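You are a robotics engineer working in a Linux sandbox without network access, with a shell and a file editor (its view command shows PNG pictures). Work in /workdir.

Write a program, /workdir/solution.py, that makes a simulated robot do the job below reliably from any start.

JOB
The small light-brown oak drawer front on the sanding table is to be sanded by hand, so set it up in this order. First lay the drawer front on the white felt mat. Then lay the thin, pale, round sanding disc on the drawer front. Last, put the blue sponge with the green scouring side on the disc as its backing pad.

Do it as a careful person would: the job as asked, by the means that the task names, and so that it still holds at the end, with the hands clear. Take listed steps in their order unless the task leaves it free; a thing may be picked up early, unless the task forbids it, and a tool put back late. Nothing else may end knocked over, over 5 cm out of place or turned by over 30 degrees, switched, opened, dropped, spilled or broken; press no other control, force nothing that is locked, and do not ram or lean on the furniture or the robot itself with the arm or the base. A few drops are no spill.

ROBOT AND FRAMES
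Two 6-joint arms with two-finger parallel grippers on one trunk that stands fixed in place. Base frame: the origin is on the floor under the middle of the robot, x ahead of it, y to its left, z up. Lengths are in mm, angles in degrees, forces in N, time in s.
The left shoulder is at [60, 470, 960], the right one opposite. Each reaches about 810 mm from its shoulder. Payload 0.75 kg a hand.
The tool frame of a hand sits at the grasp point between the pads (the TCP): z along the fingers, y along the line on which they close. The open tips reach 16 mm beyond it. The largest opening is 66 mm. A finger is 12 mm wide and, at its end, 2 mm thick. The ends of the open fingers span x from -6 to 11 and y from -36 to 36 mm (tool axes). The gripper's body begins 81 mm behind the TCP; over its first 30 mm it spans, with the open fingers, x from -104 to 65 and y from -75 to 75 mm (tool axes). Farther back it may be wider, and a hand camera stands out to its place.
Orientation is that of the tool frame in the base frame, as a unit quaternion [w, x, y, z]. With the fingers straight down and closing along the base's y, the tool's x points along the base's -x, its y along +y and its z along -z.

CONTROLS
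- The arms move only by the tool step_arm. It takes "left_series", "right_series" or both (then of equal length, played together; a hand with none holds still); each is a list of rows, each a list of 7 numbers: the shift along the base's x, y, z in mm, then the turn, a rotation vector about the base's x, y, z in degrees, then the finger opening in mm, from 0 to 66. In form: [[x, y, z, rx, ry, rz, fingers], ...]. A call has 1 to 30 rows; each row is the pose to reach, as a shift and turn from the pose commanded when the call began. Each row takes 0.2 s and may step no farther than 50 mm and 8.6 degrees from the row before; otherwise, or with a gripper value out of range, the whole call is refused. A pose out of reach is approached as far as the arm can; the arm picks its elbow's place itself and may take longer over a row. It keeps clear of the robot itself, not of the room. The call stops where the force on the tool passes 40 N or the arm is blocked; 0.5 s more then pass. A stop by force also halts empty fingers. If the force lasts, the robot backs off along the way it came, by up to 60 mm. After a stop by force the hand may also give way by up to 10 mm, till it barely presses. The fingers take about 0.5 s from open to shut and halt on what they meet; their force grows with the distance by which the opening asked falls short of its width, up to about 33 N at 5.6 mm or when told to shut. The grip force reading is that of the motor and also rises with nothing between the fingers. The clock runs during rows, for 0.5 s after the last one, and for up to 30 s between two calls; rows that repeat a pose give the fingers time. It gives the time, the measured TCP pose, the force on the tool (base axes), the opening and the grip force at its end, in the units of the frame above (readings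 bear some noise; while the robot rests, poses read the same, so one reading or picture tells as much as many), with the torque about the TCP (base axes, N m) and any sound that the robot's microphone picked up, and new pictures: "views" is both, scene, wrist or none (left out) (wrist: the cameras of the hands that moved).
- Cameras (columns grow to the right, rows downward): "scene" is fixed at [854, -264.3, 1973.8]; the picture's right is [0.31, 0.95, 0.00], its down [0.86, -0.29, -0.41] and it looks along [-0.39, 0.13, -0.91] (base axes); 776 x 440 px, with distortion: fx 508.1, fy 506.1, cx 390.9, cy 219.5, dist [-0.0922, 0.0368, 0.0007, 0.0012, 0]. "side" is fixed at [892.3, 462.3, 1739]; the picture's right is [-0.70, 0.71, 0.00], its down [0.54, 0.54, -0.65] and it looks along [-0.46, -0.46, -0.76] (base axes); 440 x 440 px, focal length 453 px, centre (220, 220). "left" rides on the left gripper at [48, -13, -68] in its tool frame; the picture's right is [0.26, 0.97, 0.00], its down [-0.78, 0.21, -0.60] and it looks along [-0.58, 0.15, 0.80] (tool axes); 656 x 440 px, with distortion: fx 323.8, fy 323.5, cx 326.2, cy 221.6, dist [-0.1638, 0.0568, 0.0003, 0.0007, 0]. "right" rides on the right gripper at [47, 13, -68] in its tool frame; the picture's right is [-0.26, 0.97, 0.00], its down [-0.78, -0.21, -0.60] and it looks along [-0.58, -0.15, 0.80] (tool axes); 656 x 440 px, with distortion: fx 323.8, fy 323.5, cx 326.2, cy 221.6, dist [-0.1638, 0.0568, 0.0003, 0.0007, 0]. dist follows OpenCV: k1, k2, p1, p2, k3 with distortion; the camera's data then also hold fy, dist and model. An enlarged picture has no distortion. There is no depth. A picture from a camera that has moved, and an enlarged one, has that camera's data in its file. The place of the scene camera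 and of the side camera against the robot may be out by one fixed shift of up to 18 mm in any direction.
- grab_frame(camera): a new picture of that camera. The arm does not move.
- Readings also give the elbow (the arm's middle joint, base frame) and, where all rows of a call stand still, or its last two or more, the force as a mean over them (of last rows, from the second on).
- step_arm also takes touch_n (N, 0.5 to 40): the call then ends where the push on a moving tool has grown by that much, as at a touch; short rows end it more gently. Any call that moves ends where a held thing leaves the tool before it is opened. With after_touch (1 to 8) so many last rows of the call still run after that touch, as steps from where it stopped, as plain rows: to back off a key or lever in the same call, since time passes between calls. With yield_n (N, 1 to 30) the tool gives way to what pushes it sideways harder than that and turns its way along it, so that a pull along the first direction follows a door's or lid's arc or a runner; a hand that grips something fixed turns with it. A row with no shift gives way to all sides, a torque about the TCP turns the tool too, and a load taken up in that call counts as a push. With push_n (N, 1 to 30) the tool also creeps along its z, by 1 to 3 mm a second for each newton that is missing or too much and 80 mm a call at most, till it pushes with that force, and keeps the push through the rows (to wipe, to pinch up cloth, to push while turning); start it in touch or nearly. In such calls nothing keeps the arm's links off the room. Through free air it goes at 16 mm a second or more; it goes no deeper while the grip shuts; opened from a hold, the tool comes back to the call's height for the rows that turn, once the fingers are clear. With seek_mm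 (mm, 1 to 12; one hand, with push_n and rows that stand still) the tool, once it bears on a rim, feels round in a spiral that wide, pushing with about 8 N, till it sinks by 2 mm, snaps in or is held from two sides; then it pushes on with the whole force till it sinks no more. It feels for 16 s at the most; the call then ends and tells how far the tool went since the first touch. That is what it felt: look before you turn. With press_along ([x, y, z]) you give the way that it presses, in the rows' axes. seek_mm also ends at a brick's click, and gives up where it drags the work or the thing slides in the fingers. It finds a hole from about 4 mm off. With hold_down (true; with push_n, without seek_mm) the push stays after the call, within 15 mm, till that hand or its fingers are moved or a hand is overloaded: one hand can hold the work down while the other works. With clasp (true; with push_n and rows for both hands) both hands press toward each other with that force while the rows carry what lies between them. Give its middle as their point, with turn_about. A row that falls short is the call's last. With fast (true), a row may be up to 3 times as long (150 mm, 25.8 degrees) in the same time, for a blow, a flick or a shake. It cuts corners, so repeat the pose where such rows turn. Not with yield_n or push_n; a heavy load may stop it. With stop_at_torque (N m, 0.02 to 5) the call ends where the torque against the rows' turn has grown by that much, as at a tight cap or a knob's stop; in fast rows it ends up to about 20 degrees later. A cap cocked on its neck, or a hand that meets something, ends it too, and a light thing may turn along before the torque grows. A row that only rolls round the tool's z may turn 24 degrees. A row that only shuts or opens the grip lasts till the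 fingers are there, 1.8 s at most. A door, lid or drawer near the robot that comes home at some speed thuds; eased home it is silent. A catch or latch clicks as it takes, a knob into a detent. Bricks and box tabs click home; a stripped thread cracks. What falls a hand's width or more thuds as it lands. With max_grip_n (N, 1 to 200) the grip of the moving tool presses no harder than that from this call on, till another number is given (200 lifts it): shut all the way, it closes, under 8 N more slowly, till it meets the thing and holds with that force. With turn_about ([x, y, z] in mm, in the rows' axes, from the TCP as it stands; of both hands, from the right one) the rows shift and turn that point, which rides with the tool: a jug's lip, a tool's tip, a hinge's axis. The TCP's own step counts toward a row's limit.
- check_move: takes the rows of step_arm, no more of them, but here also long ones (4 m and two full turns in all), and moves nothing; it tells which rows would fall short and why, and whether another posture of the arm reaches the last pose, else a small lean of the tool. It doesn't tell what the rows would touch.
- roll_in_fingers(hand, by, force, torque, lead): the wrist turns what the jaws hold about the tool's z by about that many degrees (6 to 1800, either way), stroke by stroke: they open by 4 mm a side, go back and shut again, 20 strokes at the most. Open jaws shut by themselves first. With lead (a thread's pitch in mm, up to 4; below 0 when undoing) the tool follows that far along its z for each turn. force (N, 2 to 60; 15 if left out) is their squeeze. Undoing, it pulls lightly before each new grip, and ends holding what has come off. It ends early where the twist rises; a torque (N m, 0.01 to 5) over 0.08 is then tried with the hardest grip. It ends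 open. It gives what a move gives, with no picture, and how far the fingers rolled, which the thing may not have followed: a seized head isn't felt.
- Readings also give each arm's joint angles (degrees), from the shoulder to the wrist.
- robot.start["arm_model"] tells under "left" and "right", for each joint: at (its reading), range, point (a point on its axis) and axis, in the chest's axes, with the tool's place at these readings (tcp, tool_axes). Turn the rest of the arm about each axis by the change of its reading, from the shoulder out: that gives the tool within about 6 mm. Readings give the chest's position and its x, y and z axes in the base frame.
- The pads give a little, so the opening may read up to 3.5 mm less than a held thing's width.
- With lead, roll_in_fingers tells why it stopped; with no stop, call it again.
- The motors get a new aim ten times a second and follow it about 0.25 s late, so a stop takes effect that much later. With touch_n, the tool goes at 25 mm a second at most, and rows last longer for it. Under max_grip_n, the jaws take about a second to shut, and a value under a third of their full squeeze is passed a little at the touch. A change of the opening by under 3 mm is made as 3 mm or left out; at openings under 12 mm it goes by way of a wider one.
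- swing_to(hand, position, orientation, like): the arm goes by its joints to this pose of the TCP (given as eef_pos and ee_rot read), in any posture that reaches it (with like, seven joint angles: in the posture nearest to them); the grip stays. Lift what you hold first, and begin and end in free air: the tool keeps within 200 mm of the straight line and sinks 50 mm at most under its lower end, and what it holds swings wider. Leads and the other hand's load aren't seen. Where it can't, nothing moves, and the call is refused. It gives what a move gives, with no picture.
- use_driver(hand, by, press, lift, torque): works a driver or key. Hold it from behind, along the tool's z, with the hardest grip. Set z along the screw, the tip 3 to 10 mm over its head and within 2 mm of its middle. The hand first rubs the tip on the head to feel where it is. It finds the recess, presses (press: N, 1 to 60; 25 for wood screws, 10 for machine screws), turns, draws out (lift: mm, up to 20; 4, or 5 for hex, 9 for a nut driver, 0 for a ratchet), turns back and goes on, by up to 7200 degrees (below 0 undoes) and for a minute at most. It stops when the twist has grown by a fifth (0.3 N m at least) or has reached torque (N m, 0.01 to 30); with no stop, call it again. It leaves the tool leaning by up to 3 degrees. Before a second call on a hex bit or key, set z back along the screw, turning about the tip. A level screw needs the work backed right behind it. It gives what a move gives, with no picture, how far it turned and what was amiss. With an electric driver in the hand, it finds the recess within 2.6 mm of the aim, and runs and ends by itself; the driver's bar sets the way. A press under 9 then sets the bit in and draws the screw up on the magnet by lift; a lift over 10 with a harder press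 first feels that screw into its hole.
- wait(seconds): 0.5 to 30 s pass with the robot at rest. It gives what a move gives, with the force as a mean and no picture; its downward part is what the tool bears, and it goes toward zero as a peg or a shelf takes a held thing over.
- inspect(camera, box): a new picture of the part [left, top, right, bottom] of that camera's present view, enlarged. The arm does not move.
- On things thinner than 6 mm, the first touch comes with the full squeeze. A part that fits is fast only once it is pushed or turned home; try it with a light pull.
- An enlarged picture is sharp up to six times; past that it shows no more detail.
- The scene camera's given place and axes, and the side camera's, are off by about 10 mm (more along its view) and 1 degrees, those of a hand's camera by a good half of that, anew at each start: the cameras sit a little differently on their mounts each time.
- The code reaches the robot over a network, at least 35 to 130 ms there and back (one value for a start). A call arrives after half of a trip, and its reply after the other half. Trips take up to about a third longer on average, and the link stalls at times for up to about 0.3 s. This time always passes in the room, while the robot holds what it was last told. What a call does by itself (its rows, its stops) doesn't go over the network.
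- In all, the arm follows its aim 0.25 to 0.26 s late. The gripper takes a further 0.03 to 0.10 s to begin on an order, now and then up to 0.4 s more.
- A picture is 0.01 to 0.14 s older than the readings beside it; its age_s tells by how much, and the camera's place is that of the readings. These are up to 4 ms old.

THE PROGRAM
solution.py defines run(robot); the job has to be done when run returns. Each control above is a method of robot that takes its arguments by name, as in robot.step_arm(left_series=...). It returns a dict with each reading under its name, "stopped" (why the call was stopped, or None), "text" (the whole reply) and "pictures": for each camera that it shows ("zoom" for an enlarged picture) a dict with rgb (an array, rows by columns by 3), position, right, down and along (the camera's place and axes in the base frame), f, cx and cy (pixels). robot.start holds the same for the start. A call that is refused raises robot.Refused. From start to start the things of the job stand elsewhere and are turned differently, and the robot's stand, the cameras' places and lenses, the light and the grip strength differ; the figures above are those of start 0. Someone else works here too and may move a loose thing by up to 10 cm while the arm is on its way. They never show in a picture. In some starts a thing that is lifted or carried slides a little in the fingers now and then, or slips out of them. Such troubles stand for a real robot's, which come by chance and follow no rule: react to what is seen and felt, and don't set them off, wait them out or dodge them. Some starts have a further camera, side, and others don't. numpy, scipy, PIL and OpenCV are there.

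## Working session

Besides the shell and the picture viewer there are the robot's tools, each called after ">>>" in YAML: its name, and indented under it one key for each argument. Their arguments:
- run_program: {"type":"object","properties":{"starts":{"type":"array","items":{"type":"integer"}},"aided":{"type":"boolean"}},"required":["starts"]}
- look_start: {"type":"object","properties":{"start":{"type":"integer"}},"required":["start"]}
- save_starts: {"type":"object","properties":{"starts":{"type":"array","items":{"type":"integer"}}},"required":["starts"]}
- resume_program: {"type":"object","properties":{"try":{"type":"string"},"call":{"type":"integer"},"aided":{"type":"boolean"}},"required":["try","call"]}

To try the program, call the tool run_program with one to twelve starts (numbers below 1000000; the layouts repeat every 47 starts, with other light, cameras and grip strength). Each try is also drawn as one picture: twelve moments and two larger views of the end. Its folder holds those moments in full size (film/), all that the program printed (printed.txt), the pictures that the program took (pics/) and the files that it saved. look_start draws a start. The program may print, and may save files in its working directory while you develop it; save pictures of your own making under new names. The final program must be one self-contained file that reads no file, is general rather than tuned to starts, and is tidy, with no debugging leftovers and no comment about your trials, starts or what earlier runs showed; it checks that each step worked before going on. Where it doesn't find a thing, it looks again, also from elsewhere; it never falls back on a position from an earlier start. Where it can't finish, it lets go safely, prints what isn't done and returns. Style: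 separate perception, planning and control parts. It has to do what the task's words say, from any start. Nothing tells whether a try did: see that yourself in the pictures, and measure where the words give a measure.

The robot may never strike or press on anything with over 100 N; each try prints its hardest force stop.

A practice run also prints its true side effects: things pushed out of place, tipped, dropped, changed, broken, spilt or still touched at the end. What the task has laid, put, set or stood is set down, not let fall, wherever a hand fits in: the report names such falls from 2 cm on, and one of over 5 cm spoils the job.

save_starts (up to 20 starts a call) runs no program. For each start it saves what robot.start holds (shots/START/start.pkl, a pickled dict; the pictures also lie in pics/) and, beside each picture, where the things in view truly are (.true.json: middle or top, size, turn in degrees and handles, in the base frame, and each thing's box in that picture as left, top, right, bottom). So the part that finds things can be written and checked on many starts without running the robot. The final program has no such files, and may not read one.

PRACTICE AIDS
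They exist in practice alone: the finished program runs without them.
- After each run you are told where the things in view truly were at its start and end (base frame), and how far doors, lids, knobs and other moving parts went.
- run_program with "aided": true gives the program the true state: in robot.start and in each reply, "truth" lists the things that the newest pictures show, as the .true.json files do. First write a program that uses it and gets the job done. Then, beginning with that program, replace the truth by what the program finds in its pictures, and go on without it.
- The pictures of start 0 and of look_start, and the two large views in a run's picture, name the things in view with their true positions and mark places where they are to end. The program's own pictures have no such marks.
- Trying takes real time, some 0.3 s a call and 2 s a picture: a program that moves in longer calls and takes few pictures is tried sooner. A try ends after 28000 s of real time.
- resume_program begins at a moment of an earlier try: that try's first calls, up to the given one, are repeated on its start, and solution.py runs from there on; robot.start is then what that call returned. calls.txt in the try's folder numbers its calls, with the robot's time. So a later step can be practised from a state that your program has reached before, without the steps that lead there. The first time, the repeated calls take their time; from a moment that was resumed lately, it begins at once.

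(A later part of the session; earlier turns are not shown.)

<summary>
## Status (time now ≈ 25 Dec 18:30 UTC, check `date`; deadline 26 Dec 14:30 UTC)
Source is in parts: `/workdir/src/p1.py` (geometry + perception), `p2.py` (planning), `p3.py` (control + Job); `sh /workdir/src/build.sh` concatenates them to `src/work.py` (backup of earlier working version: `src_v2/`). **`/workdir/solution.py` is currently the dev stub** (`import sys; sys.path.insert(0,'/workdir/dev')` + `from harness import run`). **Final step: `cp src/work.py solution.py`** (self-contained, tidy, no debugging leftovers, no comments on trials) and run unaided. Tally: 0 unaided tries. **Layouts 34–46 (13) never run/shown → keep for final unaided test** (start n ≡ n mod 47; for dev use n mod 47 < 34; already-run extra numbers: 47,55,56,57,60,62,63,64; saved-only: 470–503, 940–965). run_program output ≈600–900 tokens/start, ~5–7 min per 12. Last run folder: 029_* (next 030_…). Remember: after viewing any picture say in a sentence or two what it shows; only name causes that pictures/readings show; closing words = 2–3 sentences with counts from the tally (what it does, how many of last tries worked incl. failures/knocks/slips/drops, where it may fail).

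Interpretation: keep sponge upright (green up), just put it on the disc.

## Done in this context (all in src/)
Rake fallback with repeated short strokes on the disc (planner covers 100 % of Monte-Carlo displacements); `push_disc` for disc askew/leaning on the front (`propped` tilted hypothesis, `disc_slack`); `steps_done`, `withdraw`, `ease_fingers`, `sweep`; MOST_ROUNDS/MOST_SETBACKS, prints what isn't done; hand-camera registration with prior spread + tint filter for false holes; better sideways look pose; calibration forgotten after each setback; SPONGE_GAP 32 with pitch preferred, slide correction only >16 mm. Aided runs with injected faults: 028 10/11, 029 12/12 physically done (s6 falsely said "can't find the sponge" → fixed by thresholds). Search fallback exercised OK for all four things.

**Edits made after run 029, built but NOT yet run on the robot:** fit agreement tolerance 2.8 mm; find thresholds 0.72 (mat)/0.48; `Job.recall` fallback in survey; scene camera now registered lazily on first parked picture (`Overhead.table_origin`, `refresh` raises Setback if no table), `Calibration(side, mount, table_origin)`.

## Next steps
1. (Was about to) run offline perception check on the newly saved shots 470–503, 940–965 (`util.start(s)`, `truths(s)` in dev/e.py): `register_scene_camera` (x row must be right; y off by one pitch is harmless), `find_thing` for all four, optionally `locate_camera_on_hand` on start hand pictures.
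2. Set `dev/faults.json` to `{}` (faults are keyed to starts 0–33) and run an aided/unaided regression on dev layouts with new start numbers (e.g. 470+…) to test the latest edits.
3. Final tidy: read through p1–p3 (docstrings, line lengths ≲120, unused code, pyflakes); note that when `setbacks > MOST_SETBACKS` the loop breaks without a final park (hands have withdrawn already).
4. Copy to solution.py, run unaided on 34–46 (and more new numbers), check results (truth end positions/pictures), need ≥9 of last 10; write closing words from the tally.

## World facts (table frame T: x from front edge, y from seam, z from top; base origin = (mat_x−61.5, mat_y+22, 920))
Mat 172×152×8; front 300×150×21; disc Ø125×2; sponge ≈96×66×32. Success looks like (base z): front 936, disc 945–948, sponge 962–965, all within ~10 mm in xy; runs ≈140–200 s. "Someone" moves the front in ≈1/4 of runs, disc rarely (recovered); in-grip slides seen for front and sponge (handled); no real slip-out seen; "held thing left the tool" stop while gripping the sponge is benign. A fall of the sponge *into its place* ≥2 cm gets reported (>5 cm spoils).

```bash
cd /workdir; ls; cat src/build.sh; wc -l src/*.py; cat dev/faults.json; cat dev/harness.py; cat dev/util.py; cat dev/e.py
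```

```text
dev
pics
runs
shots
solution.py
src
src_v1
src_v2
start0
cd /workdir/src; cat p1.py p2.py p3.py > work.py; python -m pyflakes work.py 2>/dev/null; python -c "import work"
   497 src/p1.py
   351 src/p2.py
   556 src/p3.py
  1404 src/work.py
  2808 total
{"4":[["drop","front",-110]],"18":[["drop","front",-85]],"6":[["drop","disc",150]],"19":[["drop","front",-150]],"21":[["drop","disc",190]],
"22":[["blind","mat",2]],"23":[["blind","sponge",2]],"25":[["sponge_off",0,110]],"26":[["disc_dy",105]]}
import sys; sys.path[:0]=['/workdir/src','/workdir/dev']
import work, numpy as np, pickle, traceback, functools
from work import *
np.set_printoptions(precision=1,suppress=True,linewidth=200)
def dbg(*a): print(*a,file=open('dbg.txt','a'))
class Rob:
    def __init__(s,r): s.r=r; s.start=r.start; s.Refused=r.Refused; s.truth={}; s.n=0; s.t=0; s.org=None; s.see(r.start); s.calls=[]
    def see(s,r):
        s.t=r.get('t',s.t)
        for t in r.get('truth') or []:
            for k,n in (('front','oak'),('mat','mat'),('disc','disc'),('sponge','sponge')):
                if n in t['name']: s.truth[k]=t
        if s.org is None and 'mat' in s.truth: m=s.truth['mat']['centre']; s.org=np.array([m[0]-61.5,m[1]+22,920.])
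    def __getattr__(s,k):
        f=getattr(s.r,k)
        def g(**kw):
            s.n+=1; r=f(**kw); s.see(r); s.last=r; s.calls.append((s.n,k,kw,{a:b for a,b in r.items() if a!='pictures'})); return r
        return g
    def true(s,k):
        t=s.truth.get(k)
        if not t: return ''
        return f"true {np.array(t['centre'][:2])-s.org[:2]} z{np.array(t.get('foot_top_z') or [t.get('top_z')])-920} yaw {t.get('yaw')} tilt {t.get('tilt')}"
R=None; LOOKS=[]; MOVES=[]
def th(t): return 'None' if t is None else f'{t.name} {t.place} yaw {t.yaw:.1f}'
def wrap(cls,name,after,before=None):
    f=getattr(cls,name)
    @functools.wraps(f)
    def g(*a,**k):
        n=R.n
        if before: before(*a,**k)
        r=f(*a,**k)
        if after: after(r,n,*a,**k)
        return r
    setattr(cls,name,g)
def st(h):
    F=np.round(R.last.get(h.side+'_ft_force',[0]*3)).astype(int)
    return f'#{R.n} t{R.t} {h.side[0]} tip {h.frame.place} op {h.opening} gf {R.last.get(h.side+"_grasp_force")} F {F} q {h.joints.round().astype(int)}'
depth=[0]
def hooks():
    def rb(*a,**k): depth[0]+=1
    f0=Hand.approach
    def reach(h,frame,*a,**k):
        n=R.n; depth[0]+=1
        try: return f0(h,frame,*a,**k)
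        finally: depth[0]-=1; dbg('  reach',R.n-n,'err',h.frame.place-frame.place,st(h))
    Hand.approach=reach
    def fa(r,n,h,frames,step=20,start=None):
        MOVES.append((h.side,R.n,depth[0],start is not None,h.frame.place-frames[-1].place,h.joints.copy(),h.motors.posture_near(h.command,h.readings)-h.readings))
        if not depth[0]: dbg('  follow','C' if start else ' ','err',h.frame.place-frames[-1].place,st(h))
    wrap(Hand,'follow',fa)
    wrap(Hand,'set_fingers',lambda r,n,h,*a,**k:dbg('  fingers',a,st(h)))
    wrap(Hand,'travel',lambda r,n,h,*a,**k:dbg('  travel',st(h),R.last.get('stopped') or ''))
    wrap(Hand,'ease_fingers',lambda r,n,h,*a,**k:dbg('  let_go',a,st(h)))
    def fb(h,w): fb.f=h.frame
    wrap(Hand,'find_bearings',lambda r,n,h,*a,**k:dbg(f'  look #{R.n}',r,'jump',h.frame.place-fb.f.place,turn_of(fb.f.axes.T@h.frame.axes),'res',h.view.position-h.calibration.expected(h.view,h.readings).position,'q0',h.calibration.errors[:6]),fb)
    f1=work.register_hand_camera
    def reg(prior,sp,lm):
        lm=list(lm); LOOKS.append((R.n,prior,lm,dict(R.truth),sp)); return f1(prior,sp,lm)
    work.register_hand_camera=reg
    f2=work.fit_outline
    def fit(v,t):
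        r=f2(v,t); fit.last=r; return r
    work.fit_outline=fit
    wrap(Hand,'sees_in_place',lambda r,n,h,w,k:dbg('  sight',r,th(fit.last[0]),f'{fit.last[1]:.2f} {fit.last[2]:.1f}',R.true(k)))
    wrap(Overhead,'confirm',lambda r,n,o,e,**k:dbg(f'  confirm #{R.n}',th(r),'exp',e.place,f'{fit.last[1]:.2f} {fit.last[2]:.1f}',R.true(e.name)))
    def sv(r,n,*a):
        dbg(f'SURVEY #{n}-{R.n} t{R.t}')
        for k in SIZES: dbg('   ',th(r.get(k)),R.true(k))
    wrap(Job,'survey',sv)
    for k in ('drag_front','carry_front','rake_disc','carry_disc','put_sponge','push_disc','search'):
        if hasattr(Job,k): wrap(Job,k,None,lambda *a,k=k,**kw:(setattr(R,'step',k),dbg('STEP',k,f'#{R.n} t{R.t}')))
    work.print=lambda *a:(dbg('PRINT',f'#{R.n}',*a),print(*[str(x)[:110] for x in a]))
def run(robot):
    global R
    R=Rob(robot); R.step=None; hooks()
    import faults; faults.install(R,dbg)
    try: work.run(R)
    except Exception: dbg(traceback.format_exc()); raise
    finally: pickle.dump(dict(looks=LOOKS,moves=MOVES,calls=R.calls,org=R.org),open('log.pkl','wb'))
import numpy as np, cv2, json, pickle
def load(path):
    p=json.load(open(path+'.json'))
    for k in ('position','right','down','along','dist'):
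        if k in p: p[k]=np.array(p[k],float)
    p['rgb']=cv2.imread(path+'.png')[:,:,::-1].copy()
    return p
def start(s): return pickle.load(open(f'/workdir/shots/{s}/start.pkl','rb'))
def truth(s):
    import glob
    th={}
    for f in glob.glob(f'/workdir/shots/{s}/pics/*.true.json'):
        for t in json.load(open(f))['things']: th[t['name']]=t
    return th
def proj(p,X):
    d=np.asarray(X,float)-p['position']
    z=d@p['along']; x=d@p['right']/z; y=d@p['down']/z
    if 'dist' in p:
        k1,k2,p1,p2,k3=p['dist']; r2=x*x+y*y; g=1+k1*r2+k2*r2*r2+k3*r2**3
        x,y=x*g+2*p1*x*y+p2*(r2+2*x*x), y*g+p1*(r2+2*y*y)+2*p2*x*y
    return np.stack([p['cx']+p['f']*x,p['cy']+p.get('fy',p['f'])*y],-1)
def rect(p,x0,x1,y0,y1,z,s=1.0):
    xs=np.arange(x0,x1,s); ys=np.arange(y0,y1,s)
    X,Y=np.meshgrid(xs,ys,indexing='ij')
    u=proj(p,np.stack([X,Y,X*0+z],-1)).astype(np.float32)
    return cv2.remap(p['rgb'],u[...,0],u[...,1],cv2.INTER_CUBIC)
import sys; sys.path[:0]=['/workdir/dev','/workdir/src']
from work import *; import util, pickle, time
np.set_printoptions(precision=1,suppress=True,linewidth=160)
def truths(s):
    t=util.truth(s); g=lambda k:[x for n,x in t.items() if k in n][0]
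    m=g('mat')['centre']; org=np.array([m[0]-61.5,m[1]+22,920.]); o={}
    for k,n in (('mat','mat'),('front','oak'),('disc','disc'),('sponge','sponge')):
        x=g(n); yaw=x.get('yaw',0)
        if k=='mat': yaw+=90
        if k=='sponge':
            C=np.array(x['corners'])[:,:2]; e=[C[1]-C[0]+C[2]-C[3],C[2]-C[1]+C[3]-C[0]]; yaw=bearing(max(e,key=norm))
        o[k]=Thing(np.r_[np.array(x['centre'][:2])-org[:2],0],yawed(yaw),k)
    return org,o
```

```bash
cd /workdir; cat src/p1.py
```

```text
"""Sets up a drawer front for hand sanding: front on the mat, disc on the front, sponge on the disc.

All places are in the table frame (mm): x inward from the table's front edge, y to the left of
the seam between its two perforated panels, z up from its top. Its axes are those of the base.
The holes of the table top serve every camera as a calibration target.
"""
from contextlib import suppress
from dataclasses import dataclass, replace
from functools import cache
from itertools import product

import cv2
import numpy as np
from scipy.ndimage import map_coordinates
from scipy.optimize import least_squares
from scipy.spatial import cKDTree
from scipy.spatial.transform import Rotation


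# ======================================================================================
# Geometry
# ======================================================================================

UP = np.array([0.0, 0.0, 1.0])

STACK = ("mat", "front", "disc", "sponge")
SIZES = {"mat": (172, 152, 8), "front": (300, 150, 21), "disc": (125, 125, 2), "sponge": (94, 65, 32)}
RIM_WIDTH, RIM_HEIGHT = 18, 5
MAT_GIVE = 2.5      # how far the front sinks into the felt


def turn(vector):
    """Rotation matrix of a rotation vector in degrees."""
    return Rotation.from_rotvec(np.asarray(vector, float), degrees=True).as_matrix()


def turn_of(matrix):
    """Rotation vector in degrees of a rotation matrix."""
    return Rotation.from_matrix(matrix).as_rotvec(degrees=True)


def yawed(angle):
    return turn(angle * UP)


def wrapped(angle, period=360):
    return (angle + period / 2) % period - period / 2


def bearing(vector):
    return np.degrees(np.arctan2(vector[1], vector[0]))


def norm(vector):
    return np.linalg.norm(vector, axis=-1)


@dataclass(frozen=True)
class Frame:
    """A place and three axes. A hand's frame has the tool's axes and sits between the fingertips."""
    place: np.ndarray
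    axes: np.ndarray

    @property
    def yaw(self):
        return bearing(self.axes[:, 0])

    def point(self, local):
        return self.place + np.asarray(local, float) @ self.axes.T

    def local(self, points):
        return (points - self.place) @ self.axes

    def shifted(self, shift):
        return replace(self, place=self.place + shift)

    def at_height(self, height):
        return self.shifted((height - self.place[2]) * UP)

    def carried(self, before, after):
        """This frame once something that it is fixed to has gone from before to after."""
        return replace(self, place=after.point(before.local(self.place)), axes=after.axes @ before.axes.T @ self.axes)

    def way_to(self, other, step, turn_step=5):
        """Frames from here to the other, in even steps of so many mm and degrees at most."""
        shift, angles = other.place - self.place, turn_of(other.axes @ self.axes.T)
        count = int(max(norm(shift) / step, norm(angles) / turn_step)) + 1
        return [replace(self, place=self.place + share * shift, axes=turn(share * angles) @ self.axes)
                for share in np.arange(1, count + 1) / count]


@dataclass(frozen=True)
class Thing(Frame):
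    """A box or disc. Its frame sits in the middle of its underside, with x along the long side."""
    name: str

    @property
    def size(self):
        return np.array(SIZES[self.name], float)

    @property
    def top(self):
        return self.place[2] + self.size[2]

    def gap(self, points):
        """Level distance of points from the outline, negative inside it."""
        flat = self.local(points)[..., :2]
        if self.name == "disc":
            return norm(flat) - self.size[0] / 2
        beyond = abs(flat) - self.size[:2] / 2
        return norm(np.maximum(beyond, 0)) + np.minimum(beyond.max(axis=-1), 0)

    def gap_to(self, other):
        return min(self.gap(other.outline()[0]).min(), other.gap(self.outline()[0]).min())

    def stray_from(self, other):
        """How far the same thing lies from another sighting of it, at its outline's worst point."""
        turned = 0 if self.name == "disc" else np.radians(abs(wrapped(self.yaw - other.yaw, 180)))
        return norm((self.place - other.place)[:2]) + turned * self.size[0] / 4

    def outline(self):
        """Points round the underside's edge and their outward normals."""
        points, normals = local_outline(self.name)
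        return self.point(points), normals @ self.axes.T


@cache
def local_outline(name):
    half = np.array(SIZES[name]) / 2
    if name == "disc":
        normals = np.array([yawed(angle)[:, 0] for angle in range(0, 360, 6)])
        return normals * half[0], normals
    points, normals = [], []
    for axis, sign in product((0, 1), (-1, 1)):
        span = half[1 - axis] - 8
        for offset in np.linspace(-span, span, int(min(span / 2.2, 22))):
            normals.append(sign * np.eye(3)[axis])
            points.append(normals[-1] * half[axis] + np.eye(3)[1 - axis] * offset)
    return np.array(points), np.array(normals)


# ======================================================================================
# Perception
# ======================================================================================

ROW_PITCH, HOLE_PITCH = 25.5, 25.6
HOLES = np.array([[ROW_PITCH * (row + 0.5), y, 0.0] for row in range(28) for k in range(28)
                  for y in (-8.6 - 25.89 * (k + row % 2 / 2), 21.2 + 25.32 * (k - row % 2 / 2))])
HOLE_TREE = cKDTree(HOLES)
HOLE_SHIFTS = np.array([[ROW_PITCH * row, HOLE_PITCH * k / 2, 0.0] for row in range(-4, 5)
                        for k in range(-8, 9) if (row + k) % 2 == 0])
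ROUGH_ORIGIN = np.array([450.0, 0.0, 920.0])    # where the search for the table begins (base frame)
WORK_AREA = (-170, 400, -620, 720)

# One finger's edges that its hand camera sees (tool frame; y from the finger's inner face).
FINGER_EDGE = np.array([[14.2, 12.6, -8.1], [10.2, 0.05, 15.7], [0.0, -0.15, 15.1], [-8.6, 2.3, -7.8]])


@dataclass(frozen=True)
class View:
    """A picture with its camera's axes and position, and the colour that the table has in it."""
    picture: dict
    axes: np.ndarray
    position: np.ndarray
    white: np.ndarray = None

    @classmethod
    def of(cls, picture):
        axes = np.array([picture[key] for key in ("right", "down", "along")], float).T
        return cls(picture, Rotation.from_matrix(axes).as_matrix(), np.array(picture["position"], float))

    @property
    def lens(self):
        p = self.picture
        matrix = np.array([[p["f"], 0, p["cx"]], [0, p.get("fy", p["f"]), p["cy"]], [0, 0, 1.0]])
        return matrix, np.array(p.get("dist", np.zeros(5)), float)

    def moved(self, shift, angles=(0, 0, 0)):
        return replace(self, axes=turn(angles) @ self.axes, position=self.position + shift)

    def project(self, points):
        matrix, (k1, k2, p1, p2, k3) = self.lens
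        seen = (points - self.position) @ self.axes
        x, y = (np.clip(seen[..., i] / np.maximum(seen[..., 2], 1e-3), -3, 3) for i in (0, 1))
        r2 = np.minimum(x * x + y * y, 4)
        gain = 1 + k1 * r2 + k2 * r2 ** 2 + k3 * r2 ** 3
        bent = np.stack([x * gain + 2 * p1 * x * y + p2 * (r2 + 2 * x * x),
                         y * gain + p1 * (r2 + 2 * y * y) + 2 * p2 * x * y], axis=-1)
        return bent * np.diag(matrix)[:2] + matrix[:2, 2]

    def rays(self, pixels):
        flat = cv2.undistortPointsIter(pixels.reshape(-1, 1, 2), *self.lens, None, None, (3, 30, 1e-4))
        return np.c_[flat.reshape(-1, 2), np.ones(len(pixels))]

    def on_table(self, rays):
        ways = rays @ self.axes.T
        return self.position - ways * (self.position[2] / np.minimum(ways[:, 2:], -1e-3))

    def colours(self, points):
        """Colours at a two-dimensional array of points; black outside the picture."""
        pixels = self.project(points).astype(np.float32)
        return cv2.remap(self.picture["rgb"].astype(np.float32), pixels, None, cv2.INTER_LINEAR)

    def shows(self, points):
        pixels = self.project(points)
        return np.all((pixels > 1) & (pixels < np.array(self.picture["rgb"].shape[1::-1]) - 2), axis=-1)


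def level_grid(area, height, step):
    x, y = np.meshgrid(np.arange(area[0], area[1], step), np.arange(area[2], area[3], step), indexing="ij")
    return np.stack([x, y, np.full(x.shape, height)], axis=-1).astype(float)


def round_kernel(size):
    return cv2.getStructuringElement(cv2.MORPH_ELLIPSE, (size, size))


def find_holes(view, area):
    """Camera rays to the dark spots on a light grey ground within an area of the table's plane."""
    grid = level_grid(area, 0, 1)
    colours = view.colours(grid)
    grey, tint = colours.mean(axis=2), cv2.blur(colours, (15, 15))
    smooth = cv2.GaussianBlur(grey, (0, 0), 1)
    ground = cv2.morphologyEx(smooth, cv2.MORPH_CLOSE, round_kernel(17))
    depth = cv2.GaussianBlur(1 - grey / (ground + 1), (0, 0), 2)
    ring = round_kernel(19)
    ring[3:-3, 3:-3] &= 1 - round_kernel(13)
    peaks = (depth == cv2.dilate(depth, np.ones((11, 11)))) & (depth > 0.18)
    peaks &= (cv2.erode(smooth, ring) > 0.72 * ground) & (ground > 60) & (tint[..., 2] > 0.62 * tint[..., 0])
    i, j = np.array(np.nonzero(peaks[9:-9, 9:-9])) + 9
    if len(i) == 0:
        return np.zeros((0, 3))
    points = grid[i, j]
    for axis, (before, after) in enumerate([(depth[i - 1, j], depth[i + 1, j]), (depth[i, j - 1], depth[i, j + 1])]):
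        points[:, axis] += (before - after) / (2 * (before + after - 2 * depth[i, j]) - 1e-9)
    return view.rays(view.project(points))


def fit_camera(prior, view, rays, points):
    """Robust fit of a camera's pose to rays and their points, held loosely to a prior pose."""
    focal = view.picture["f"]
    weights = np.repeat([0.01, 0.05], 3)
    for spread in (2, 2, 0.5, 0.5, 0.5, 0.5):
        offsets = points - view.position
        seen = offsets @ view.axes
        misses = focal * (seen[:, :2] / seen[:, 2:] - rays[:, :2])
        slopes = np.zeros((len(points), 2, 3))
        slopes[:, 0, 0] = slopes[:, 1, 1] = focal / seen[:, 2]
        slopes[:, :, 2] = -focal * seen[:, :2] / seen[:, 2:] ** 2
        slopes = slopes @ view.axes.T
        slopes = np.concatenate([-slopes, np.radians(np.cross(slopes, offsets[:, None]))], axis=2)
        trust = 1 / np.sqrt(1 + (norm(misses) / spread) ** 2)
        strayed = np.r_[view.position - prior.position, turn_of(view.axes @ prior.axes.T)]
        system = np.vstack([(slopes * trust[:, None, None]).reshape(-1, 6), np.diag(weights)])
        step = np.linalg.lstsq(system, -np.r_[(misses * trust[:, None]).ravel(), weights * strayed], rcond=None)[0]
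        view = view.moved(step[:3], step[3:])
    return view, norm(misses)


def snap_to_holes(prior, view, rays, stages):
    """Match and fit in stages of (rays to use, tolerance); gives the view and how many holes agree."""
    misses = np.zeros(0)
    for chosen, tolerance in stages:
        distances, nearest = HOLE_TREE.query(view.on_table(rays))
        matched = chosen & (distances < tolerance)
        if matched.sum() >= 2:
            view, misses = fit_camera(prior, view, rays[matched], HOLES[nearest[matched]])
    return view, int((misses < 1).sum())


def settle_on_holes(view, rays):
    """Fit a view that is nearly right to all its holes, and note the table's colour between them."""
    view, count = snap_to_holes(view, view, rays, [(True, 6), (True, 3), (True, 2)])
    between = view.on_table(rays)[:, None] + [[0, 12, 0], [0, -12, 0]]
    return replace(view, white=np.median(view.colours(between).reshape(-1, 3), axis=0) + 1), count


def grow_on_holes(prior, rays):
    """The camera's pose up to a whole shift of the hole pattern, grown outward from a few holes."""
    if len(rays) < 12:
        return None
    spots = prior.on_table(rays)
    company = np.array([len(near) for near in cKDTree(spots).query_ball_point(spots, 45)])
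    inside = (spots[:, 0] > 0) & (abs(spots[:, 1]) < 650)
    best, most = None, 11
    for seed in np.argsort(norm(spots - prior.position) / 60 - np.minimum(company, 8) - 9 * inside)[:16:4]:
        away = norm(spots - spots[seed])
        stages = [(away < reach, tolerance) for reach, tolerance in
                  ((32, 7), (58, 6), (90, 5), (140, 4), (220, 3), (350, 2.5), (2000, 2))]
        start = prior.moved(HOLES[HOLE_TREE.query(spots[seed])[1]] - spots[seed])
        view, count = snap_to_holes(prior, start, rays, stages)
        if count > most:
            best, most = view, count
        if most > 0.8 * len(rays):
            break
    return best


def register_scene_camera(picture):
    """The scene camera's view in the table frame: the first row marks the edge, the best fit the seam."""
    prior = View.of(picture).moved(-ROUGH_ORIGIN)
    rays = find_holes(prior, (-150, 560, -700, 700))
    view = grow_on_holes(prior, rays)
    if view is None:
        return None
    view = view.moved([6 * ROW_PITCH, 0, 0])
    distances, nearest = HOLE_TREE.query(view.on_table(rays))
    rows, counts = np.unique(HOLES[nearest[distances < 2], 0] // ROW_PITCH, return_counts=True)
    first = rows[np.argmax(counts >= 8)]
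    trials = [settle_on_holes(view.moved([-first * ROW_PITCH, (k + first % 2 / 2) * HOLE_PITCH, 0]), rays)[0]
              for k in range(-9, 10)]
    return min(trials, key=lambda trial: np.minimum(HOLE_TREE.query(trial.on_table(rays))[0], 2.5).sum())


def register_hand_camera(prior, spread, landmarks):
    """A hand camera's view in the table frame, or None if it isn't sure. The holes allow many poses; it
    takes the one that has the landmarks in their places and lies within about the spread of the prior."""
    x, y = prior.position[:2] + 120 * prior.axes[:2, 2]
    rays = find_holes(prior, (x - 260, x + 260, y - 260, y + 260))
    view = grow_on_holes(prior, rays)
    if view is None:
        return None
    view, _ = settle_on_holes(view, rays)
    strays = norm((view.position + HOLE_SHIFTS - prior.position)[:, :2])
    nearest = np.argsort(strays)[:19]
    merits = np.array([sum(edge_evidence(view.moved(HOLE_SHIFTS[i]), thing) for thing in landmarks)
                       - (strays[i] / spread) ** 2 for i in nearest])
    best, second = np.argsort(-merits)[:2]
    view, count = settle_on_holes(view.moved(HOLE_SHIFTS[nearest[best]]), rays)
    return view if count >= 12 and merits[best] > merits[second] + 12 else None


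def likeness(name, colours, white):
    """How much each colour looks like the named thing, from 0 to 1."""
    logs = np.log((colours + 1) / white)
    red, blue, light = logs[..., 0] - logs[..., 1], logs[..., 2] - logs[..., 1], logs.mean(axis=-1)

    def ramp(value, low, high):
        return np.clip((value - low) / (high - low), 0, 1)

    if name == "front":
        return ramp(red, 0.04, 0.16) * ramp(red - blue, 0.15, 0.55) * ramp(light, -2.2, -1.6)
    if name == "sponge":
        return ramp(red, -0.05, -0.3) * ramp(light, -2.0, -1.5)
    if name == "mat":
        return ramp(light, -0.05, 0.2) * ramp(np.hypot(red, blue), 0.2, 0.12)
    return ramp(np.hypot(red + 0.032, blue + 0.036), 0.05, 0.012) * ramp(light, -0.8, -0.5)


def edge_profiles(view, thing, offsets):
    """Likeness across a thing's silhouette, at offsets outward from each outline point in view."""
    points, normals = thing.outline()
    upper = (((view.position - points) * normals).sum(axis=1) < 0) | (thing.name in ("mat", "disc"))
    points = points + np.outer(upper, thing.size[2] * thing.axes[:, 2])
    across = points[:, None] + offsets[:, None] * normals[:, None]
    along = np.cross(normals, thing.axes[:, 2])
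    colours = np.mean([view.colours(across + k * along[:, None]) for k in range(-3, 4)], axis=0)
    shown = view.shows(across).all(axis=1)
    return points[shown], normals[shown], likeness(thing.name, colours, view.white)[shown]


def edge_evidence(view, thing):
    """Roughly the number of outline points at which the picture has the thing's edge."""
    _, _, profiles = edge_profiles(view, thing, np.array([-5.0, -3.0, 3.0, 5.0]))
    return (profiles @ [0.5, 0.5, -0.5, -0.5]).sum()


def edge_offsets(view, thing, reach):
    """Outline points, normals and how far outward of each the picture has the thing's edge."""
    offsets = np.arange(-reach - 4, reach + 4.1, 0.5)
    points, normals, profiles = edge_profiles(view, thing, offsets)
    if len(points) == 0:
        return points, normals, np.zeros(0)
    drops = cv2.filter2D(profiles, -1, np.r_[np.ones(6), 0, -np.ones(6)][None] / 6)[:, 8:-8]
    weights = np.maximum(drops - 0.8 * drops.max(axis=1, keepdims=True), 0) + 1e-9
    weights *= abs(np.arange(drops.shape[1]) - drops.argmax(axis=1)[:, None]) <= 5
    found = drops.max(axis=1) > 0.3
    return points[found], normals[found], (weights @ offsets[8:-8] / weights.sum(axis=1))[found]


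def fit_outline(view, thing):
    """Slide and turn a thing onto its edges in a view. Gives the thing, the share of its outline
    that agrees, and how firmly the weakest direction is held (in outline points)."""
    radius = thing.size[0] / 2
    for reach in (14, 8, 4, 3):
        points, normals, offsets = edge_offsets(view, thing, reach)
        if len(points) < 8:
            return thing, 0.0, 0.0
        slopes = np.c_[normals[:, :2], np.cross(points - thing.place, normals) @ thing.axes[:, 2] / radius]
        step = least_squares(lambda s: np.r_[slopes @ s - offsets, 0.05 * s], np.zeros(3),
                             loss="cauchy", f_scale=reach / 4).x
        thing = replace(thing.shifted([*step[:2], 0]), axes=thing.axes @ yawed(np.degrees(step[2] / radius)))
    agreeing = slopes[abs(slopes @ step - offsets) < 2.8, :2]
    return thing, len(agreeing) / len(thing.outline()[0]), np.linalg.eigvalsh(agreeing.T @ agreeing)[0]


def slid_guesses(thing):
    """Poses round a thing's own, from which a fit finds it after it has slid or swung in a grip."""
    return [replace(thing.shifted(thing.axes @ [along, aside, 0]), axes=thing.axes @ yawed(aside / 2))
            for along, aside in ((0, -20), (0, 20), (0, -40), (0, 40), (20, 0))]


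def rough_places(view, name, covers):
    """The best few matches of a thing's footprint, anywhere in the work area; covers may hide parts of it."""
    step, size = 4, SIZES[name]
    grid = level_grid(WORK_AREA, 0, step)
    layers = [cv2.blur(view.colours(level_grid(WORK_AREA, height, step / 2)), (3, 3))[::2, ::2]
              for height in (0, size[2])]
    image = likeness(name, np.array(layers), view.white).min(axis=0)
    for cover in covers:
        image[cover.gap(grid) < 0] = 0.5
    half = step * int(np.hypot(*size[:2]) / 2 / step + 7)
    window = level_grid((-half, half + 1, -half, half + 1), 0, step)
    shapes = [Thing(np.zeros(3), yawed(yaw), name) for yaw in range(-90, 90, 180 if name == "disc" else 6)]
    matches = []
    for gaps in (shape.gap(window) for shape in shapes):
        inner, outer = (gaps < -2) & (gaps > -30), (gaps > 4) & (gaps < 22)
        matches.append(cv2.filter2D(image, -1, inner / inner.sum() - outer / outer.sum(), borderType=0))
    best, which = np.max(matches, axis=0), np.argmax(matches, axis=0)
    peaks = np.argwhere((best == cv2.dilate(best, np.ones((21, 21)))) & (best > 0.15))
    peaks = sorted(peaks, key=lambda at: -best[tuple(at)])[:3]
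    return [shapes[which[i, j]].shifted(grid[i, j]) for i, j in peaks]


def at_rest(thing, others):
    """The thing, level, on the highest of the others that lies under its middle."""
    under = [other.top - MAT_GIVE * (other.name == "mat" and thing.name == "front") for other in others
             if STACK.index(other.name) < STACK.index(thing.name) and other.gap(thing.place) < 0]
    return replace(thing, axes=yawed(thing.yaw)).at_height(max(under, default=0.0))


def propped(thing, front):
    """The thing as it would lie with one edge on the table and leaning on the front's long side."""
    outward = front.axes[:, 1] * np.sign(front.local(thing.place)[1])
    reach = ((thing.outline()[0] - thing.place) @ outward).max()
    tilt = np.arctan2(front.top, max(front.gap(thing.place), 0) + 0.93 * reach)
    axes = turn(np.degrees(tilt) * np.cross(UP, outward)) @ yawed(thing.yaw)
    return replace(thing, axes=axes).at_height(reach * np.sin(tilt))


def find_thing(view, name, others, enlarge=None):
    """The best fit of the named thing in a view, or None; enlarge(thing) may give a sharper view."""
    covers = [other for other in others if (name, other.name) == ("mat", "front")]
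    for rough in rough_places(view, name, covers):
        thing = at_rest(rough, others)
        thing = thing.shifted((view.position - rough.place) * [1, 1, 0] * thing.place[2] / view.position[2])
        thing, share, _ = fit_outline(view, thing)
        if share > 0.2:
            sharp = enlarge(thing) if enlarge else view
            poses = [at_rest(thing, others)] + [propped(thing, other) for other in others if name != "mat" and
                                                other.name == "front" and -15 < other.gap(thing.place) < 70]
            thing, share, firmness = max((fit_outline(sharp, pose) for pose in poses), key=lambda fit: fit[1])
            uncovered = min([np.mean(cover.gap(thing.outline()[0]) > 6) for cover in covers], default=1)
            if share > (0.72 if name == "mat" else 0.48) * uncovered and firmness > 6:
                return thing
    return None


def locate_camera_on_hand(view, opening):
    """A hand camera's pose in the tool frame, fitted to the outline of the open fingers."""
    points, ahead = [], []
    for sign in (-1, 1):
        corners = (FINGER_EDGE + [0, opening / 2, 0]) * [1, sign, 1]
        for start, end in zip(corners[1:], corners[:-1]):
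            line = start + np.linspace(0.12, 0.88, 13)[:, None] * (end - start)
            points.append(line)
            ahead.append(line + sign * 0.02 * (end - start))
    points, ahead = np.vstack(points), np.vstack(ahead)

    def drawn(candidate):
        pixels = candidate.project(points)
        along = candidate.project(ahead) - pixels
        return pixels, along[:, ::-1] * [1, -1] / norm(along)[:, None]

    def grey(pixels, blur):
        image = cv2.GaussianBlur(view.picture["rgb"].mean(axis=2), (0, 0), blur)
        return map_coordinates(image, [pixels[..., 1], pixels[..., 0]], order=1)

    shifts = np.array(list(product(np.arange(-18, 18.1, 1.5), repeat=3)))
    pixels, normals = view.project(points[::2] - shifts[:, None]), drawn(view)[1][::2]
    contrast = (grey(pixels + 3 * normals, 2) - grey(pixels - 3 * normals, 2)).mean(axis=1)
    change = np.r_[shifts[contrast.argmax()], 0, 0, 0]
    for reach in (6, 4, 3):
        pixels, normals = drawn(view.moved(change[:3], change[3:]))
        offsets = np.arange(-reach, reach + 0.1, 0.25)
        rises = np.gradient(grey(pixels[:, None] + offsets[:, None] * normals[:, None], 0.7), axis=1)
        weights = np.maximum(rises - rises.max(axis=1, keepdims=True) / 2, 0) + 1e-9
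        weights *= abs(offsets - offsets[rises.argmax(axis=1)][:, None]) < 2
        edges = pixels + normals * (weights @ offsets / weights.sum(axis=1))[:, None]

        def misses(c):
            across = ((view.moved(c[:3], c[3:]).project(points) - edges) * normals).sum(axis=1)
            return np.r_[across, c * np.repeat([0.1, 1.3], 3)]

        fit = least_squares(misses, change, loss="soft_l1", f_scale=0.6)
        change = fit.x
    return view.moved(change[:3], change[3:]) if np.median(abs(fit.fun)) < 0.5 else None
```

```bash
cd /workdir; cat src/p2.py
```

```text
# ======================================================================================
# Planning
# ======================================================================================

SHOULDERS = {"left": np.array([60.0, 470.0, 960.0]), "right": np.array([60.0, -470.0, 960.0])}
UPPER_ARM, FOREARM, ELBOW_OFFSET = 305.9, 300.0, 11.31
EASY_SPAN = 568                                         # from shoulder to wrist
TIP = np.array([5.0, 0.0, 15.5])                        # between the fingertips, from the TCP
WRIST = np.array([0.0, 0.0, -200.0]) - TIP              # the wrist, from the fingertips
TOOL_ON_WRIST = np.array([[0.0, 0.0, 1.0], [0.0, 1.0, 0.0], [-1.0, 0.0, 0.0]])
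JOINT_RANGE = np.array([(-120, 120), (-60, 64), (36, 164), (-165, 165), (-100, 120), (-165, 165)])

BACK_OF_TABLE, BACK_HEIGHT = 245, 21        # other work lies beyond this line
TRAVEL_HEIGHT = 130
CARRY_GAP = 12
SPONGE_GAP = 32                             # its far end droops
WIDE_OPEN = 66
FRONT_BITES, DISC_BITE = (45, 35), 22       # how far the fingers reach over each
RAKE_OPENING = 40
CORNER_CHORD = 50                           # across the sponge's corner, where the fingers meet it


class Setback(Exception):
    """A step didn't go as planned; the hand backs off and the table is looked at anew."""


def leaning(heading, lean):
    """Tool axes: fingers down, leaning toward the heading, closing across it."""
    return yawed(heading) @ turn([0, -lean, 0]) @ np.diag([-1.0, 1.0, -1.0])


def sideways(side, heading, dip=0.0):
    """Tool axes: fingers toward the heading, one above the other, the camera on the upper side."""
    return leaning(heading, 90 - dip) @ yawed(90 if side == "left" else -90)


def ahead_of(frame):
    """The level direction in which a hand points or, with its fingers straight down, its camera looks."""
    return yawed(bearing(frame.axes[:, 2] - 0.1 * frame.axes[:, 0] * frame.axes[2, 2] ** 8))[:, 0]


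def lift_of_tips(lean):
    """Height of the middle of the fingers' ends when their lower corner touches."""
    return 5 * np.sin(np.radians(lean))


@dataclass(frozen=True)
class Arm:
    """The kinematics of an arm whose shoulder is at a given place."""
    side: str
    shoulder: np.ndarray

    @property
    def signs(self):
        mirror = 1 if self.side == "right" else -1
        return np.array([mirror, 1, 1, mirror, 1, mirror])

    def postures(self, frame):
        """Joint angles for a hand's frame, with the wrist upright and flipped; at most stretched."""
        wrist = frame.point(WRIST) - self.shoulder
        span = np.clip(norm(wrist), 20, UPPER_ARM + FOREARM - 1)
        rise = np.degrees(np.arctan2(wrist[2], norm(wrist[:2])))
        upper, fore = (np.degrees(np.arccos((a * a + span * span - b * b) / (2 * a * span)))
                       for a, b in ((UPPER_ARM, FOREARM), (FOREARM, UPPER_ARM)))
        forearm = yawed(bearing(wrist)) @ turn([0, fore - rise, 0])
        roll, bend, spin = Rotation.from_matrix(forearm.T @ frame.axes @ TOOL_ON_WRIST.T).as_euler("XYX", degrees=True)
        arm = [bearing(wrist), 90 - ELBOW_OFFSET - rise - upper, ELBOW_OFFSET + upper + fore]
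        return wrapped(np.array([arm + [roll, bend, spin], arm + [roll + 180, -bend, spin + 180]])) * self.signs

    def posture_near(self, frame, joints):
        changes = wrapped(self.postures(frame) - joints)
        return joints + changes[np.argmin(abs(changes).sum(axis=1))]

    def frame_at(self, joints):
        waist, shoulder, elbow, *wrist = joints * self.signs
        upper = yawed(waist) @ turn([0, shoulder + ELBOW_OFFSET - 90, 0])
        forearm = yawed(waist) @ turn([0, shoulder + elbow - 90, 0])
        axes = forearm @ Rotation.from_euler("XYX", wrist, degrees=True).as_matrix() @ TOOL_ON_WRIST
        return Frame(self.shoulder + UPPER_ARM * upper[:, 0] + FOREARM * forearm[:, 0] - axes @ WRIST, axes)

    def above(self, frame, height):
        """A frame raised to a height, and drawn toward the shoulder where the arm would be stretched."""
        frame = frame.at_height(max(height, frame.place[2]))
        wrist = frame.point(WRIST) - self.shoulder
        excess = norm(wrist[:2]) - np.sqrt(EASY_SPAN ** 2 - wrist[2] ** 2)
        return frame.shifted(-max(excess, 0) * yawed(bearing(wrist))[:, 0])

    def strain(self, frames, flipped=False):
        """How awkward the worst of some frames is for the arm; infinite if one is out of reach."""
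        joints = np.array([self.postures(frame)[int(flipped)] for frame in frames])
        if np.any((joints < JOINT_RANGE[:, 0]) | (joints > JOINT_RANGE[:, 1])):
            return np.inf
        elbow, bend = joints[:, 2], abs(joints[:, 4])
        return (np.maximum([(60 - elbow) / 12, (elbow - 148) / 8, (25 - bend) / 12], 0) ** 2).sum(axis=0).max()


def ground_height(points, things):
    """Height of what lies under points: the table with its ledge and apron, or a thing."""
    x = points[..., 0]
    height = np.select([x > BACK_OF_TABLE, x > -4, x > -24, x > -140], [BACK_HEIGHT, 0, -26, -98], -87.0)
    for thing in things:
        height = np.where(thing.gap(points) < 4, np.maximum(height, thing.top), height)
    return height


def clearance(frames, opening, things):
    """Least height over the ground of the hand's parts, other than the fingers' ends."""
    fingers = [(x, opening / 2 + y, z) for x, y, z in
               ((-30, 12, -55), (11, 25, -55), (-10, 25, -55), (-43, 26, -88), (13, 26, -88))]
    rail = list(product((-43, -15, 10), (0, 25, 50, 77), (-91, -118)))
    others = [(53, 22, -74), (53, 22, -95), (-120, 27, -115), (-120, 27, -160), (30, 35, -215), (-40, 35, -215)]
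    parts = np.array(fingers + rail + others)
    points = np.array([frame.point(np.vstack([parts, parts * [1, -1, 1]])) for frame in frames])
    return (points[..., 2] - ground_height(points, things)).min()


def crowding(stages, others):
    """By how much a sliding thing comes nearer to the others than it should, or than it already is."""
    limits = [min(8, stages[0].gap_to(other) - 1) for other in others]
    return max(0, *(limit - stage.gap_to(other) for limit, other in zip(limits, others) for stage in stages))


def others_than(world, *names):
    return [thing for thing in world.values() if thing.name not in names]


def best_of(options, purpose):
    """The plan with the least cost among (cost, plan) pairs."""
    cost, plan = min(options, key=lambda option: option[0], default=(np.inf, None))
    if not np.isfinite(cost):
        raise Setback(f"no way to {purpose}")
    return plan


def lookout(frame, thing):
    """A hand's frame drawn back till its camera has a thing and the table round it in view."""
    ahead = ahead_of(frame)
    return frame.shifted(min(0, (thing.place - frame.place) @ ahead - 50) * ahead)


def stand_off(grip, bite):
    """Where a sideways hand stands before it goes in, and after it has come out."""
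    return grip.shifted(-(bite + 18) * ahead_of(grip))


def can_take_by_faces(arm, grip, bite, others):
    """Whether the lower finger has room beside the table's edge, and the arm reaches."""
    frames = [grip, stand_off(grip, bite)]
    return (grip.place[0] < -11 and all(other.gap(grip.place) > 10 for other in others)
            and np.isfinite(arm.strain(frames, flipped=True)) and clearance(frames, 40, others) > 0)


def steps_done(world, slack):
    """How many of the job's steps hold, counted in their order; slack is how far aside the disc may lie."""
    front, disc, sponge = (world[name] for name in STACK[1:])
    held = [np.all(abs((front.place - front_goal(world).place)[:2]) < [35, 22]),
            np.all(abs(front.local(disc.place)[:2]) < [110, slack]),
            norm((sponge.place - disc.place)[:2]) < 20]
    return int(np.cumprod(held).sum())


# ---- the drawer front ----

def front_goal(world):
    """On the mat's middle, lengthwise, as far as the table's edge and its back allow."""
    mat = world["mat"]
    place = [np.clip(mat.place[0], 45, BACK_OF_TABLE - 150), mat.place[1], mat.top - MAT_GIVE]
    return Thing(np.array(place), np.eye(3), "front")


def facing_inward(front):
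    return replace(front, axes=yawed(wrapped(front.yaw, 180)))


def front_grip(front, bite):
    """The right hand's frame with a finger on each face of the front's near end."""
    front = facing_inward(front)
    place = front.point([bite - front.size[0] / 2, 0, (front.size[2] - RIM_HEIGHT) / 2])
    return Frame(place, sideways("right", front.yaw))


def front_bite(arm, world):
    """How far the fingers can reach over the front's overhanging end; None if it can't be taken as it lies."""
    front = facing_inward(world["front"])
    on_mat = front.gap_to(world["mat"]) < 0
    if abs(front.yaw) > (45 if on_mat else 20):
        return None
    return next((bite for bite in FRONT_BITES[:1 + on_mat]
                 if can_take_by_faces(arm, front_grip(front, bite), bite, others_than(world, "front"))), None)


def plan_front_drag(arm, world):
    """A pinch on a long rim, and the stages in which it drags the front till one end overhangs."""
    front, others = world["front"], others_than(world, "front")
    beside_mat = np.array([66, world["mat"].outline()[0][:, 1].min() - front.size[1] / 2 - 35, front.place[2]])
    shares = np.linspace(0, 1, 13)
    options = []
    for yaw in (wrapped(front.yaw), wrapped(front.yaw + 180)):
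        ways = ([Thing(front.place + s * (beside_mat - front.place) - [0, bulge * np.sin(np.pi * s), 0],
                       yawed(yaw * (1 - s)), "front") for s in shares] for bulge in range(0, 121, 15))
        stages = next((way for way in ways if not crowding(way, others)), None)
        if stages is None:
            continue
        for rim, along, lean in product((-1, 1), (0, -35, 35, -70, -105), (0, 12, 24, 36)):
            place = [along, rim * (front.size[1] - RIM_WIDTH) / 2, front.size[2] - RIM_HEIGHT + lift_of_tips(lean)]
            pinch = Frame(stages[0].point(place), leaning(yaw, lean))
            frames = [pinch.carried(stages[0], stage) for stage in stages[::3]]
            overhang = max(0, 10 - min(frame.place[0] for frame in frames))
            cost = arm.strain(frames) + abs(yaw) / 30 + abs(along) / 50 + lean / 20 + overhang / 10
            options.append((cost, (pinch, stages)))
    return best_of(options, "drag the drawer front")


def plan_front_carry(arm, world, front, grip):
    """The hand's frame that lays the front, held as it is, on the mat, turned no more than the arm needs."""
    frames = [(yaw, grip.carried(front, replace(front_goal(world), axes=yawed(yaw)))) for yaw in range(-20, 41, 5)]
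    return best_of([(arm.strain([frame], flipped=True) + abs(yaw) / 8, frame) for yaw, frame in frames],
                   "lay the drawer front on the mat")


# ---- the disc ----

def disc_grip(disc):
    """The left hand's frame with a finger on each face of the disc's near edge."""
    return Frame(disc.place + [DISC_BITE - disc.size[0] / 2, 0, disc.size[2] / 2], sideways("left", 0))


def sweep_frames(places, heading, lean):
    """The hand's frames with the fingertips on the table at each of some places."""
    return [Frame(place, leaning(heading, lean)).at_height(lift_of_tips(lean)) for place in places]


def sweep_cost(arm, frames, opening, others):
    """The strain of a sweep; infinite unless the arm reaches, the tips land free and the hand stays clear."""
    strain = arm.strain(frames)
    tips = frames[0].point([[0, side * (opening / 2 + 6), 0] for side in (-1, 1)])
    free = (np.isfinite(strain) and ground_height(tips, others).max() <= 0
            and clearance(frames + frames[0].way_to(frames[1], 30), opening, others) > 4)
    return strain if free else np.inf


def plan_disc_rake(arm, world):
    """A pull, by two fingers behind it, that leaves the disc partly over the table's edge, and how
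    often to make it: fingers that have to land short, on the disc, drag it only a little each time."""
    disc, others = world["disc"], others_than(world, "disc")
    touching = np.sqrt((disc.size[0] / 2) ** 2 - (RAKE_OPENING / 2) ** 2) + 5
    options = []
    for aside in range(-120, 121, 15):
        goal = replace(disc, place=np.array([19, disc.place[1] + aside, 0]))
        grip, back = disc_grip(goal), yawed(bearing(disc.place - goal.place))[:, 0]
        brush = crowding([disc] + disc.way_to(goal, 25), others)
        if brush > 25 or not can_take_by_faces(arm, grip, DISC_BITE, others):
            continue
        cost = arm.strain([stand_off(grip, DISC_BITE)], flipped=True) + abs(aside) / 60 + brush
        for lean, short in product(range(15, 46, 5), (0, 30, 55, 80)):
            frames = sweep_frames([disc.place + (touching + 10 - short) * back, goal.place + touching * back],
                                  bearing(back), lean)
            if (frames[0].place - frames[1].place) @ back > short / 2:
                options.append((cost + sweep_cost(arm, frames, RAKE_OPENING, others) + lean / 20 + short / 4,
                                (frames, 1 + short // 12)))
    return best_of(options, "pull the disc to the table's edge")


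def plan_disc_push(arm, world):
    """A push, by the shut fingers, that brings in a disc that leans on the front's side or hangs over it."""
    disc, front = world["disc"], facing_inward(world["front"])
    along, across, _ = front.local(disc.place)
    side = np.sign(across)
    flank = max((side * front.local(world[name].outline()[0])[:, 1]).max() for name in ("mat", "front"))
    places = [front.point([along, side * y, 0]) for y in (abs(across) + disc.size[0] / 2 + 25, flank + 6)]
    sweeps = [(lean / 15 + inward / 90, sweep_frames(places, -side * inward, lean))
              for inward, lean in product(range(0, 91, 15), range(15, 46, 5))]
    return best_of([(cost + sweep_cost(arm, frames, 0, others_than(world, "disc")), frames) for cost, frames in sweeps],
                   "push the disc onto the drawer front")


def disc_hover(offset, place, front, heading, dip):
    """The hand's frame that holds the disc, given by its offset in the hand, just clear of the front."""
    axes = sideways("left", heading, dip)
    height = front.top + CARRY_GAP + SIZES["disc"][0] / 2 * np.sin(np.radians(dip))
    return Frame(np.r_[place[:2], height] - axes @ offset, axes)


def disc_release(frame, front):
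    """Where the opened hand has lowered the disc's near edge, and begins to draw out from under it."""
    return frame.shifted(-14 * ahead_of(frame)).at_height(front.top + 13)


def plan_disc_carry(arm, world, grip):
    """The hand's way with the disc: low, and dipping only over the front, till its far edge hovers there."""
    disc, front = world["disc"], facing_inward(world["front"])
    offset, others = grip.local(disc.place), others_than(world, "disc")
    lifted = disc_hover(offset, disc.place + [12, 0, 0], front, 0, 0)
    options = []
    for back, heading, dip, early in product((0, 20, 40, 60), range(-70, -29, 10), (24, 32, 40), (6, 15)):
        goal = front.point([-back, 0, 0])
        frames = [lifted, disc_hover(offset, goal + [-12, 55, 0], front, heading / 2, early),
                  disc_hover(offset, goal, front, heading, dip)]
        if clearance(lifted.way_to(frames[1], 30) + frames[1].way_to(frames[2], 15), 2, others) > 5 and \
                clearance([disc_release(frames[2], front)], 16, others) > 1:
            cost = arm.strain(frames, flipped=True) + back / 8 + dip / 6 + early / 9 + abs(heading + 55) / 30
            options.append((cost, (frames, goal)))
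    return best_of(options, "lay the disc on the drawer front")


# ---- the sponge ----

def corner_grip(sponge, corner, lean):
    """The hand's frame across a corner of the sponge, whose sides are too far apart for the fingers."""
    outward = np.r_[corner, 0] / np.sqrt(2)
    place = np.r_[corner, 0] * (sponge.size + 2) / 2 - (CORNER_CHORD / 2 - 5) * outward + (4 + lean / 4) * UP
    return Frame(sponge.point(place), leaning(bearing(sponge.axes @ -outward), lean))


def plan_sponge_grips(arm, world):
    """The corner and lean at which the sponge is taken, and the hand's frame that sets it on the disc."""
    sponge, disc, others = world["sponge"], world["disc"], others_than(world, "sponge")

    def cost_of(frame):
        frames = [frame, frame.at_height(disc.top + sponge.size[2] + 8)]
        return arm.strain(frames) if clearance(frames, WIDE_OPEN, others) > 5 else np.inf

    outward = bearing(disc.place - arm.shoulder)
    options = []
    for corner in product((-1, 1), repeat=2):
        turned = wrapped(bearing(ahead_of(corner_grip(sponge, corner, 0))) - bearing(sponge.place - arm.shoulder))
        for lean in range(20, 56, 5):
            grip = corner_grip(sponge, corner, lean)
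            tips = grip.point([[0, side * (WIDE_OPEN / 2 + 3), 0] for side in (-1, 1)])
            blocked = ground_height(tips, others).max() > grip.place[2] - 3
            taking = cost_of(grip) + abs(lean - 25) / 15 + (turned / 70) ** 2 + 8 * blocked
            for more, aside, short in product((0, 10), (0, -15, 15), (4, 12)) if np.isfinite(taking) else ():
                yaw = sponge.yaw + outward + aside - bearing(ahead_of(grip))
                goal = Thing(disc.place + disc.size[2] * UP - short * yawed(outward)[:, 0], yawed(yaw), "sponge")
                setting = corner_grip(goal, corner, lean + more)
                options.append((taking + cost_of(setting) - more / 10 + abs(aside) / 30 + short / 3,
                                (corner, lean, setting)))
    return best_of(options, "put the sponge on the disc")


def plan_sponge_way(world, grip, setting):
    """The hand's frames with the sponge: just over the table, rising only before the stack."""
    sponge, others = world["sponge"], others_than(world, "sponge")
    high = setting.shifted(SPONGE_GAP * UP)
    frames = [grip] + grip.way_to(setting, 15, 8)
    near = [min(sponge.carried(grip, frame).gap_to(other) for other in others) < 35 for frame in frames]
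    rise_at = frames[max(near.index(True) - 1, 0)]
    low = grip.place[2] + SPONGE_GAP
    return [grip.at_height(low), rise_at.at_height(low), rise_at.at_height(max(high.place[2], low)), high]
```

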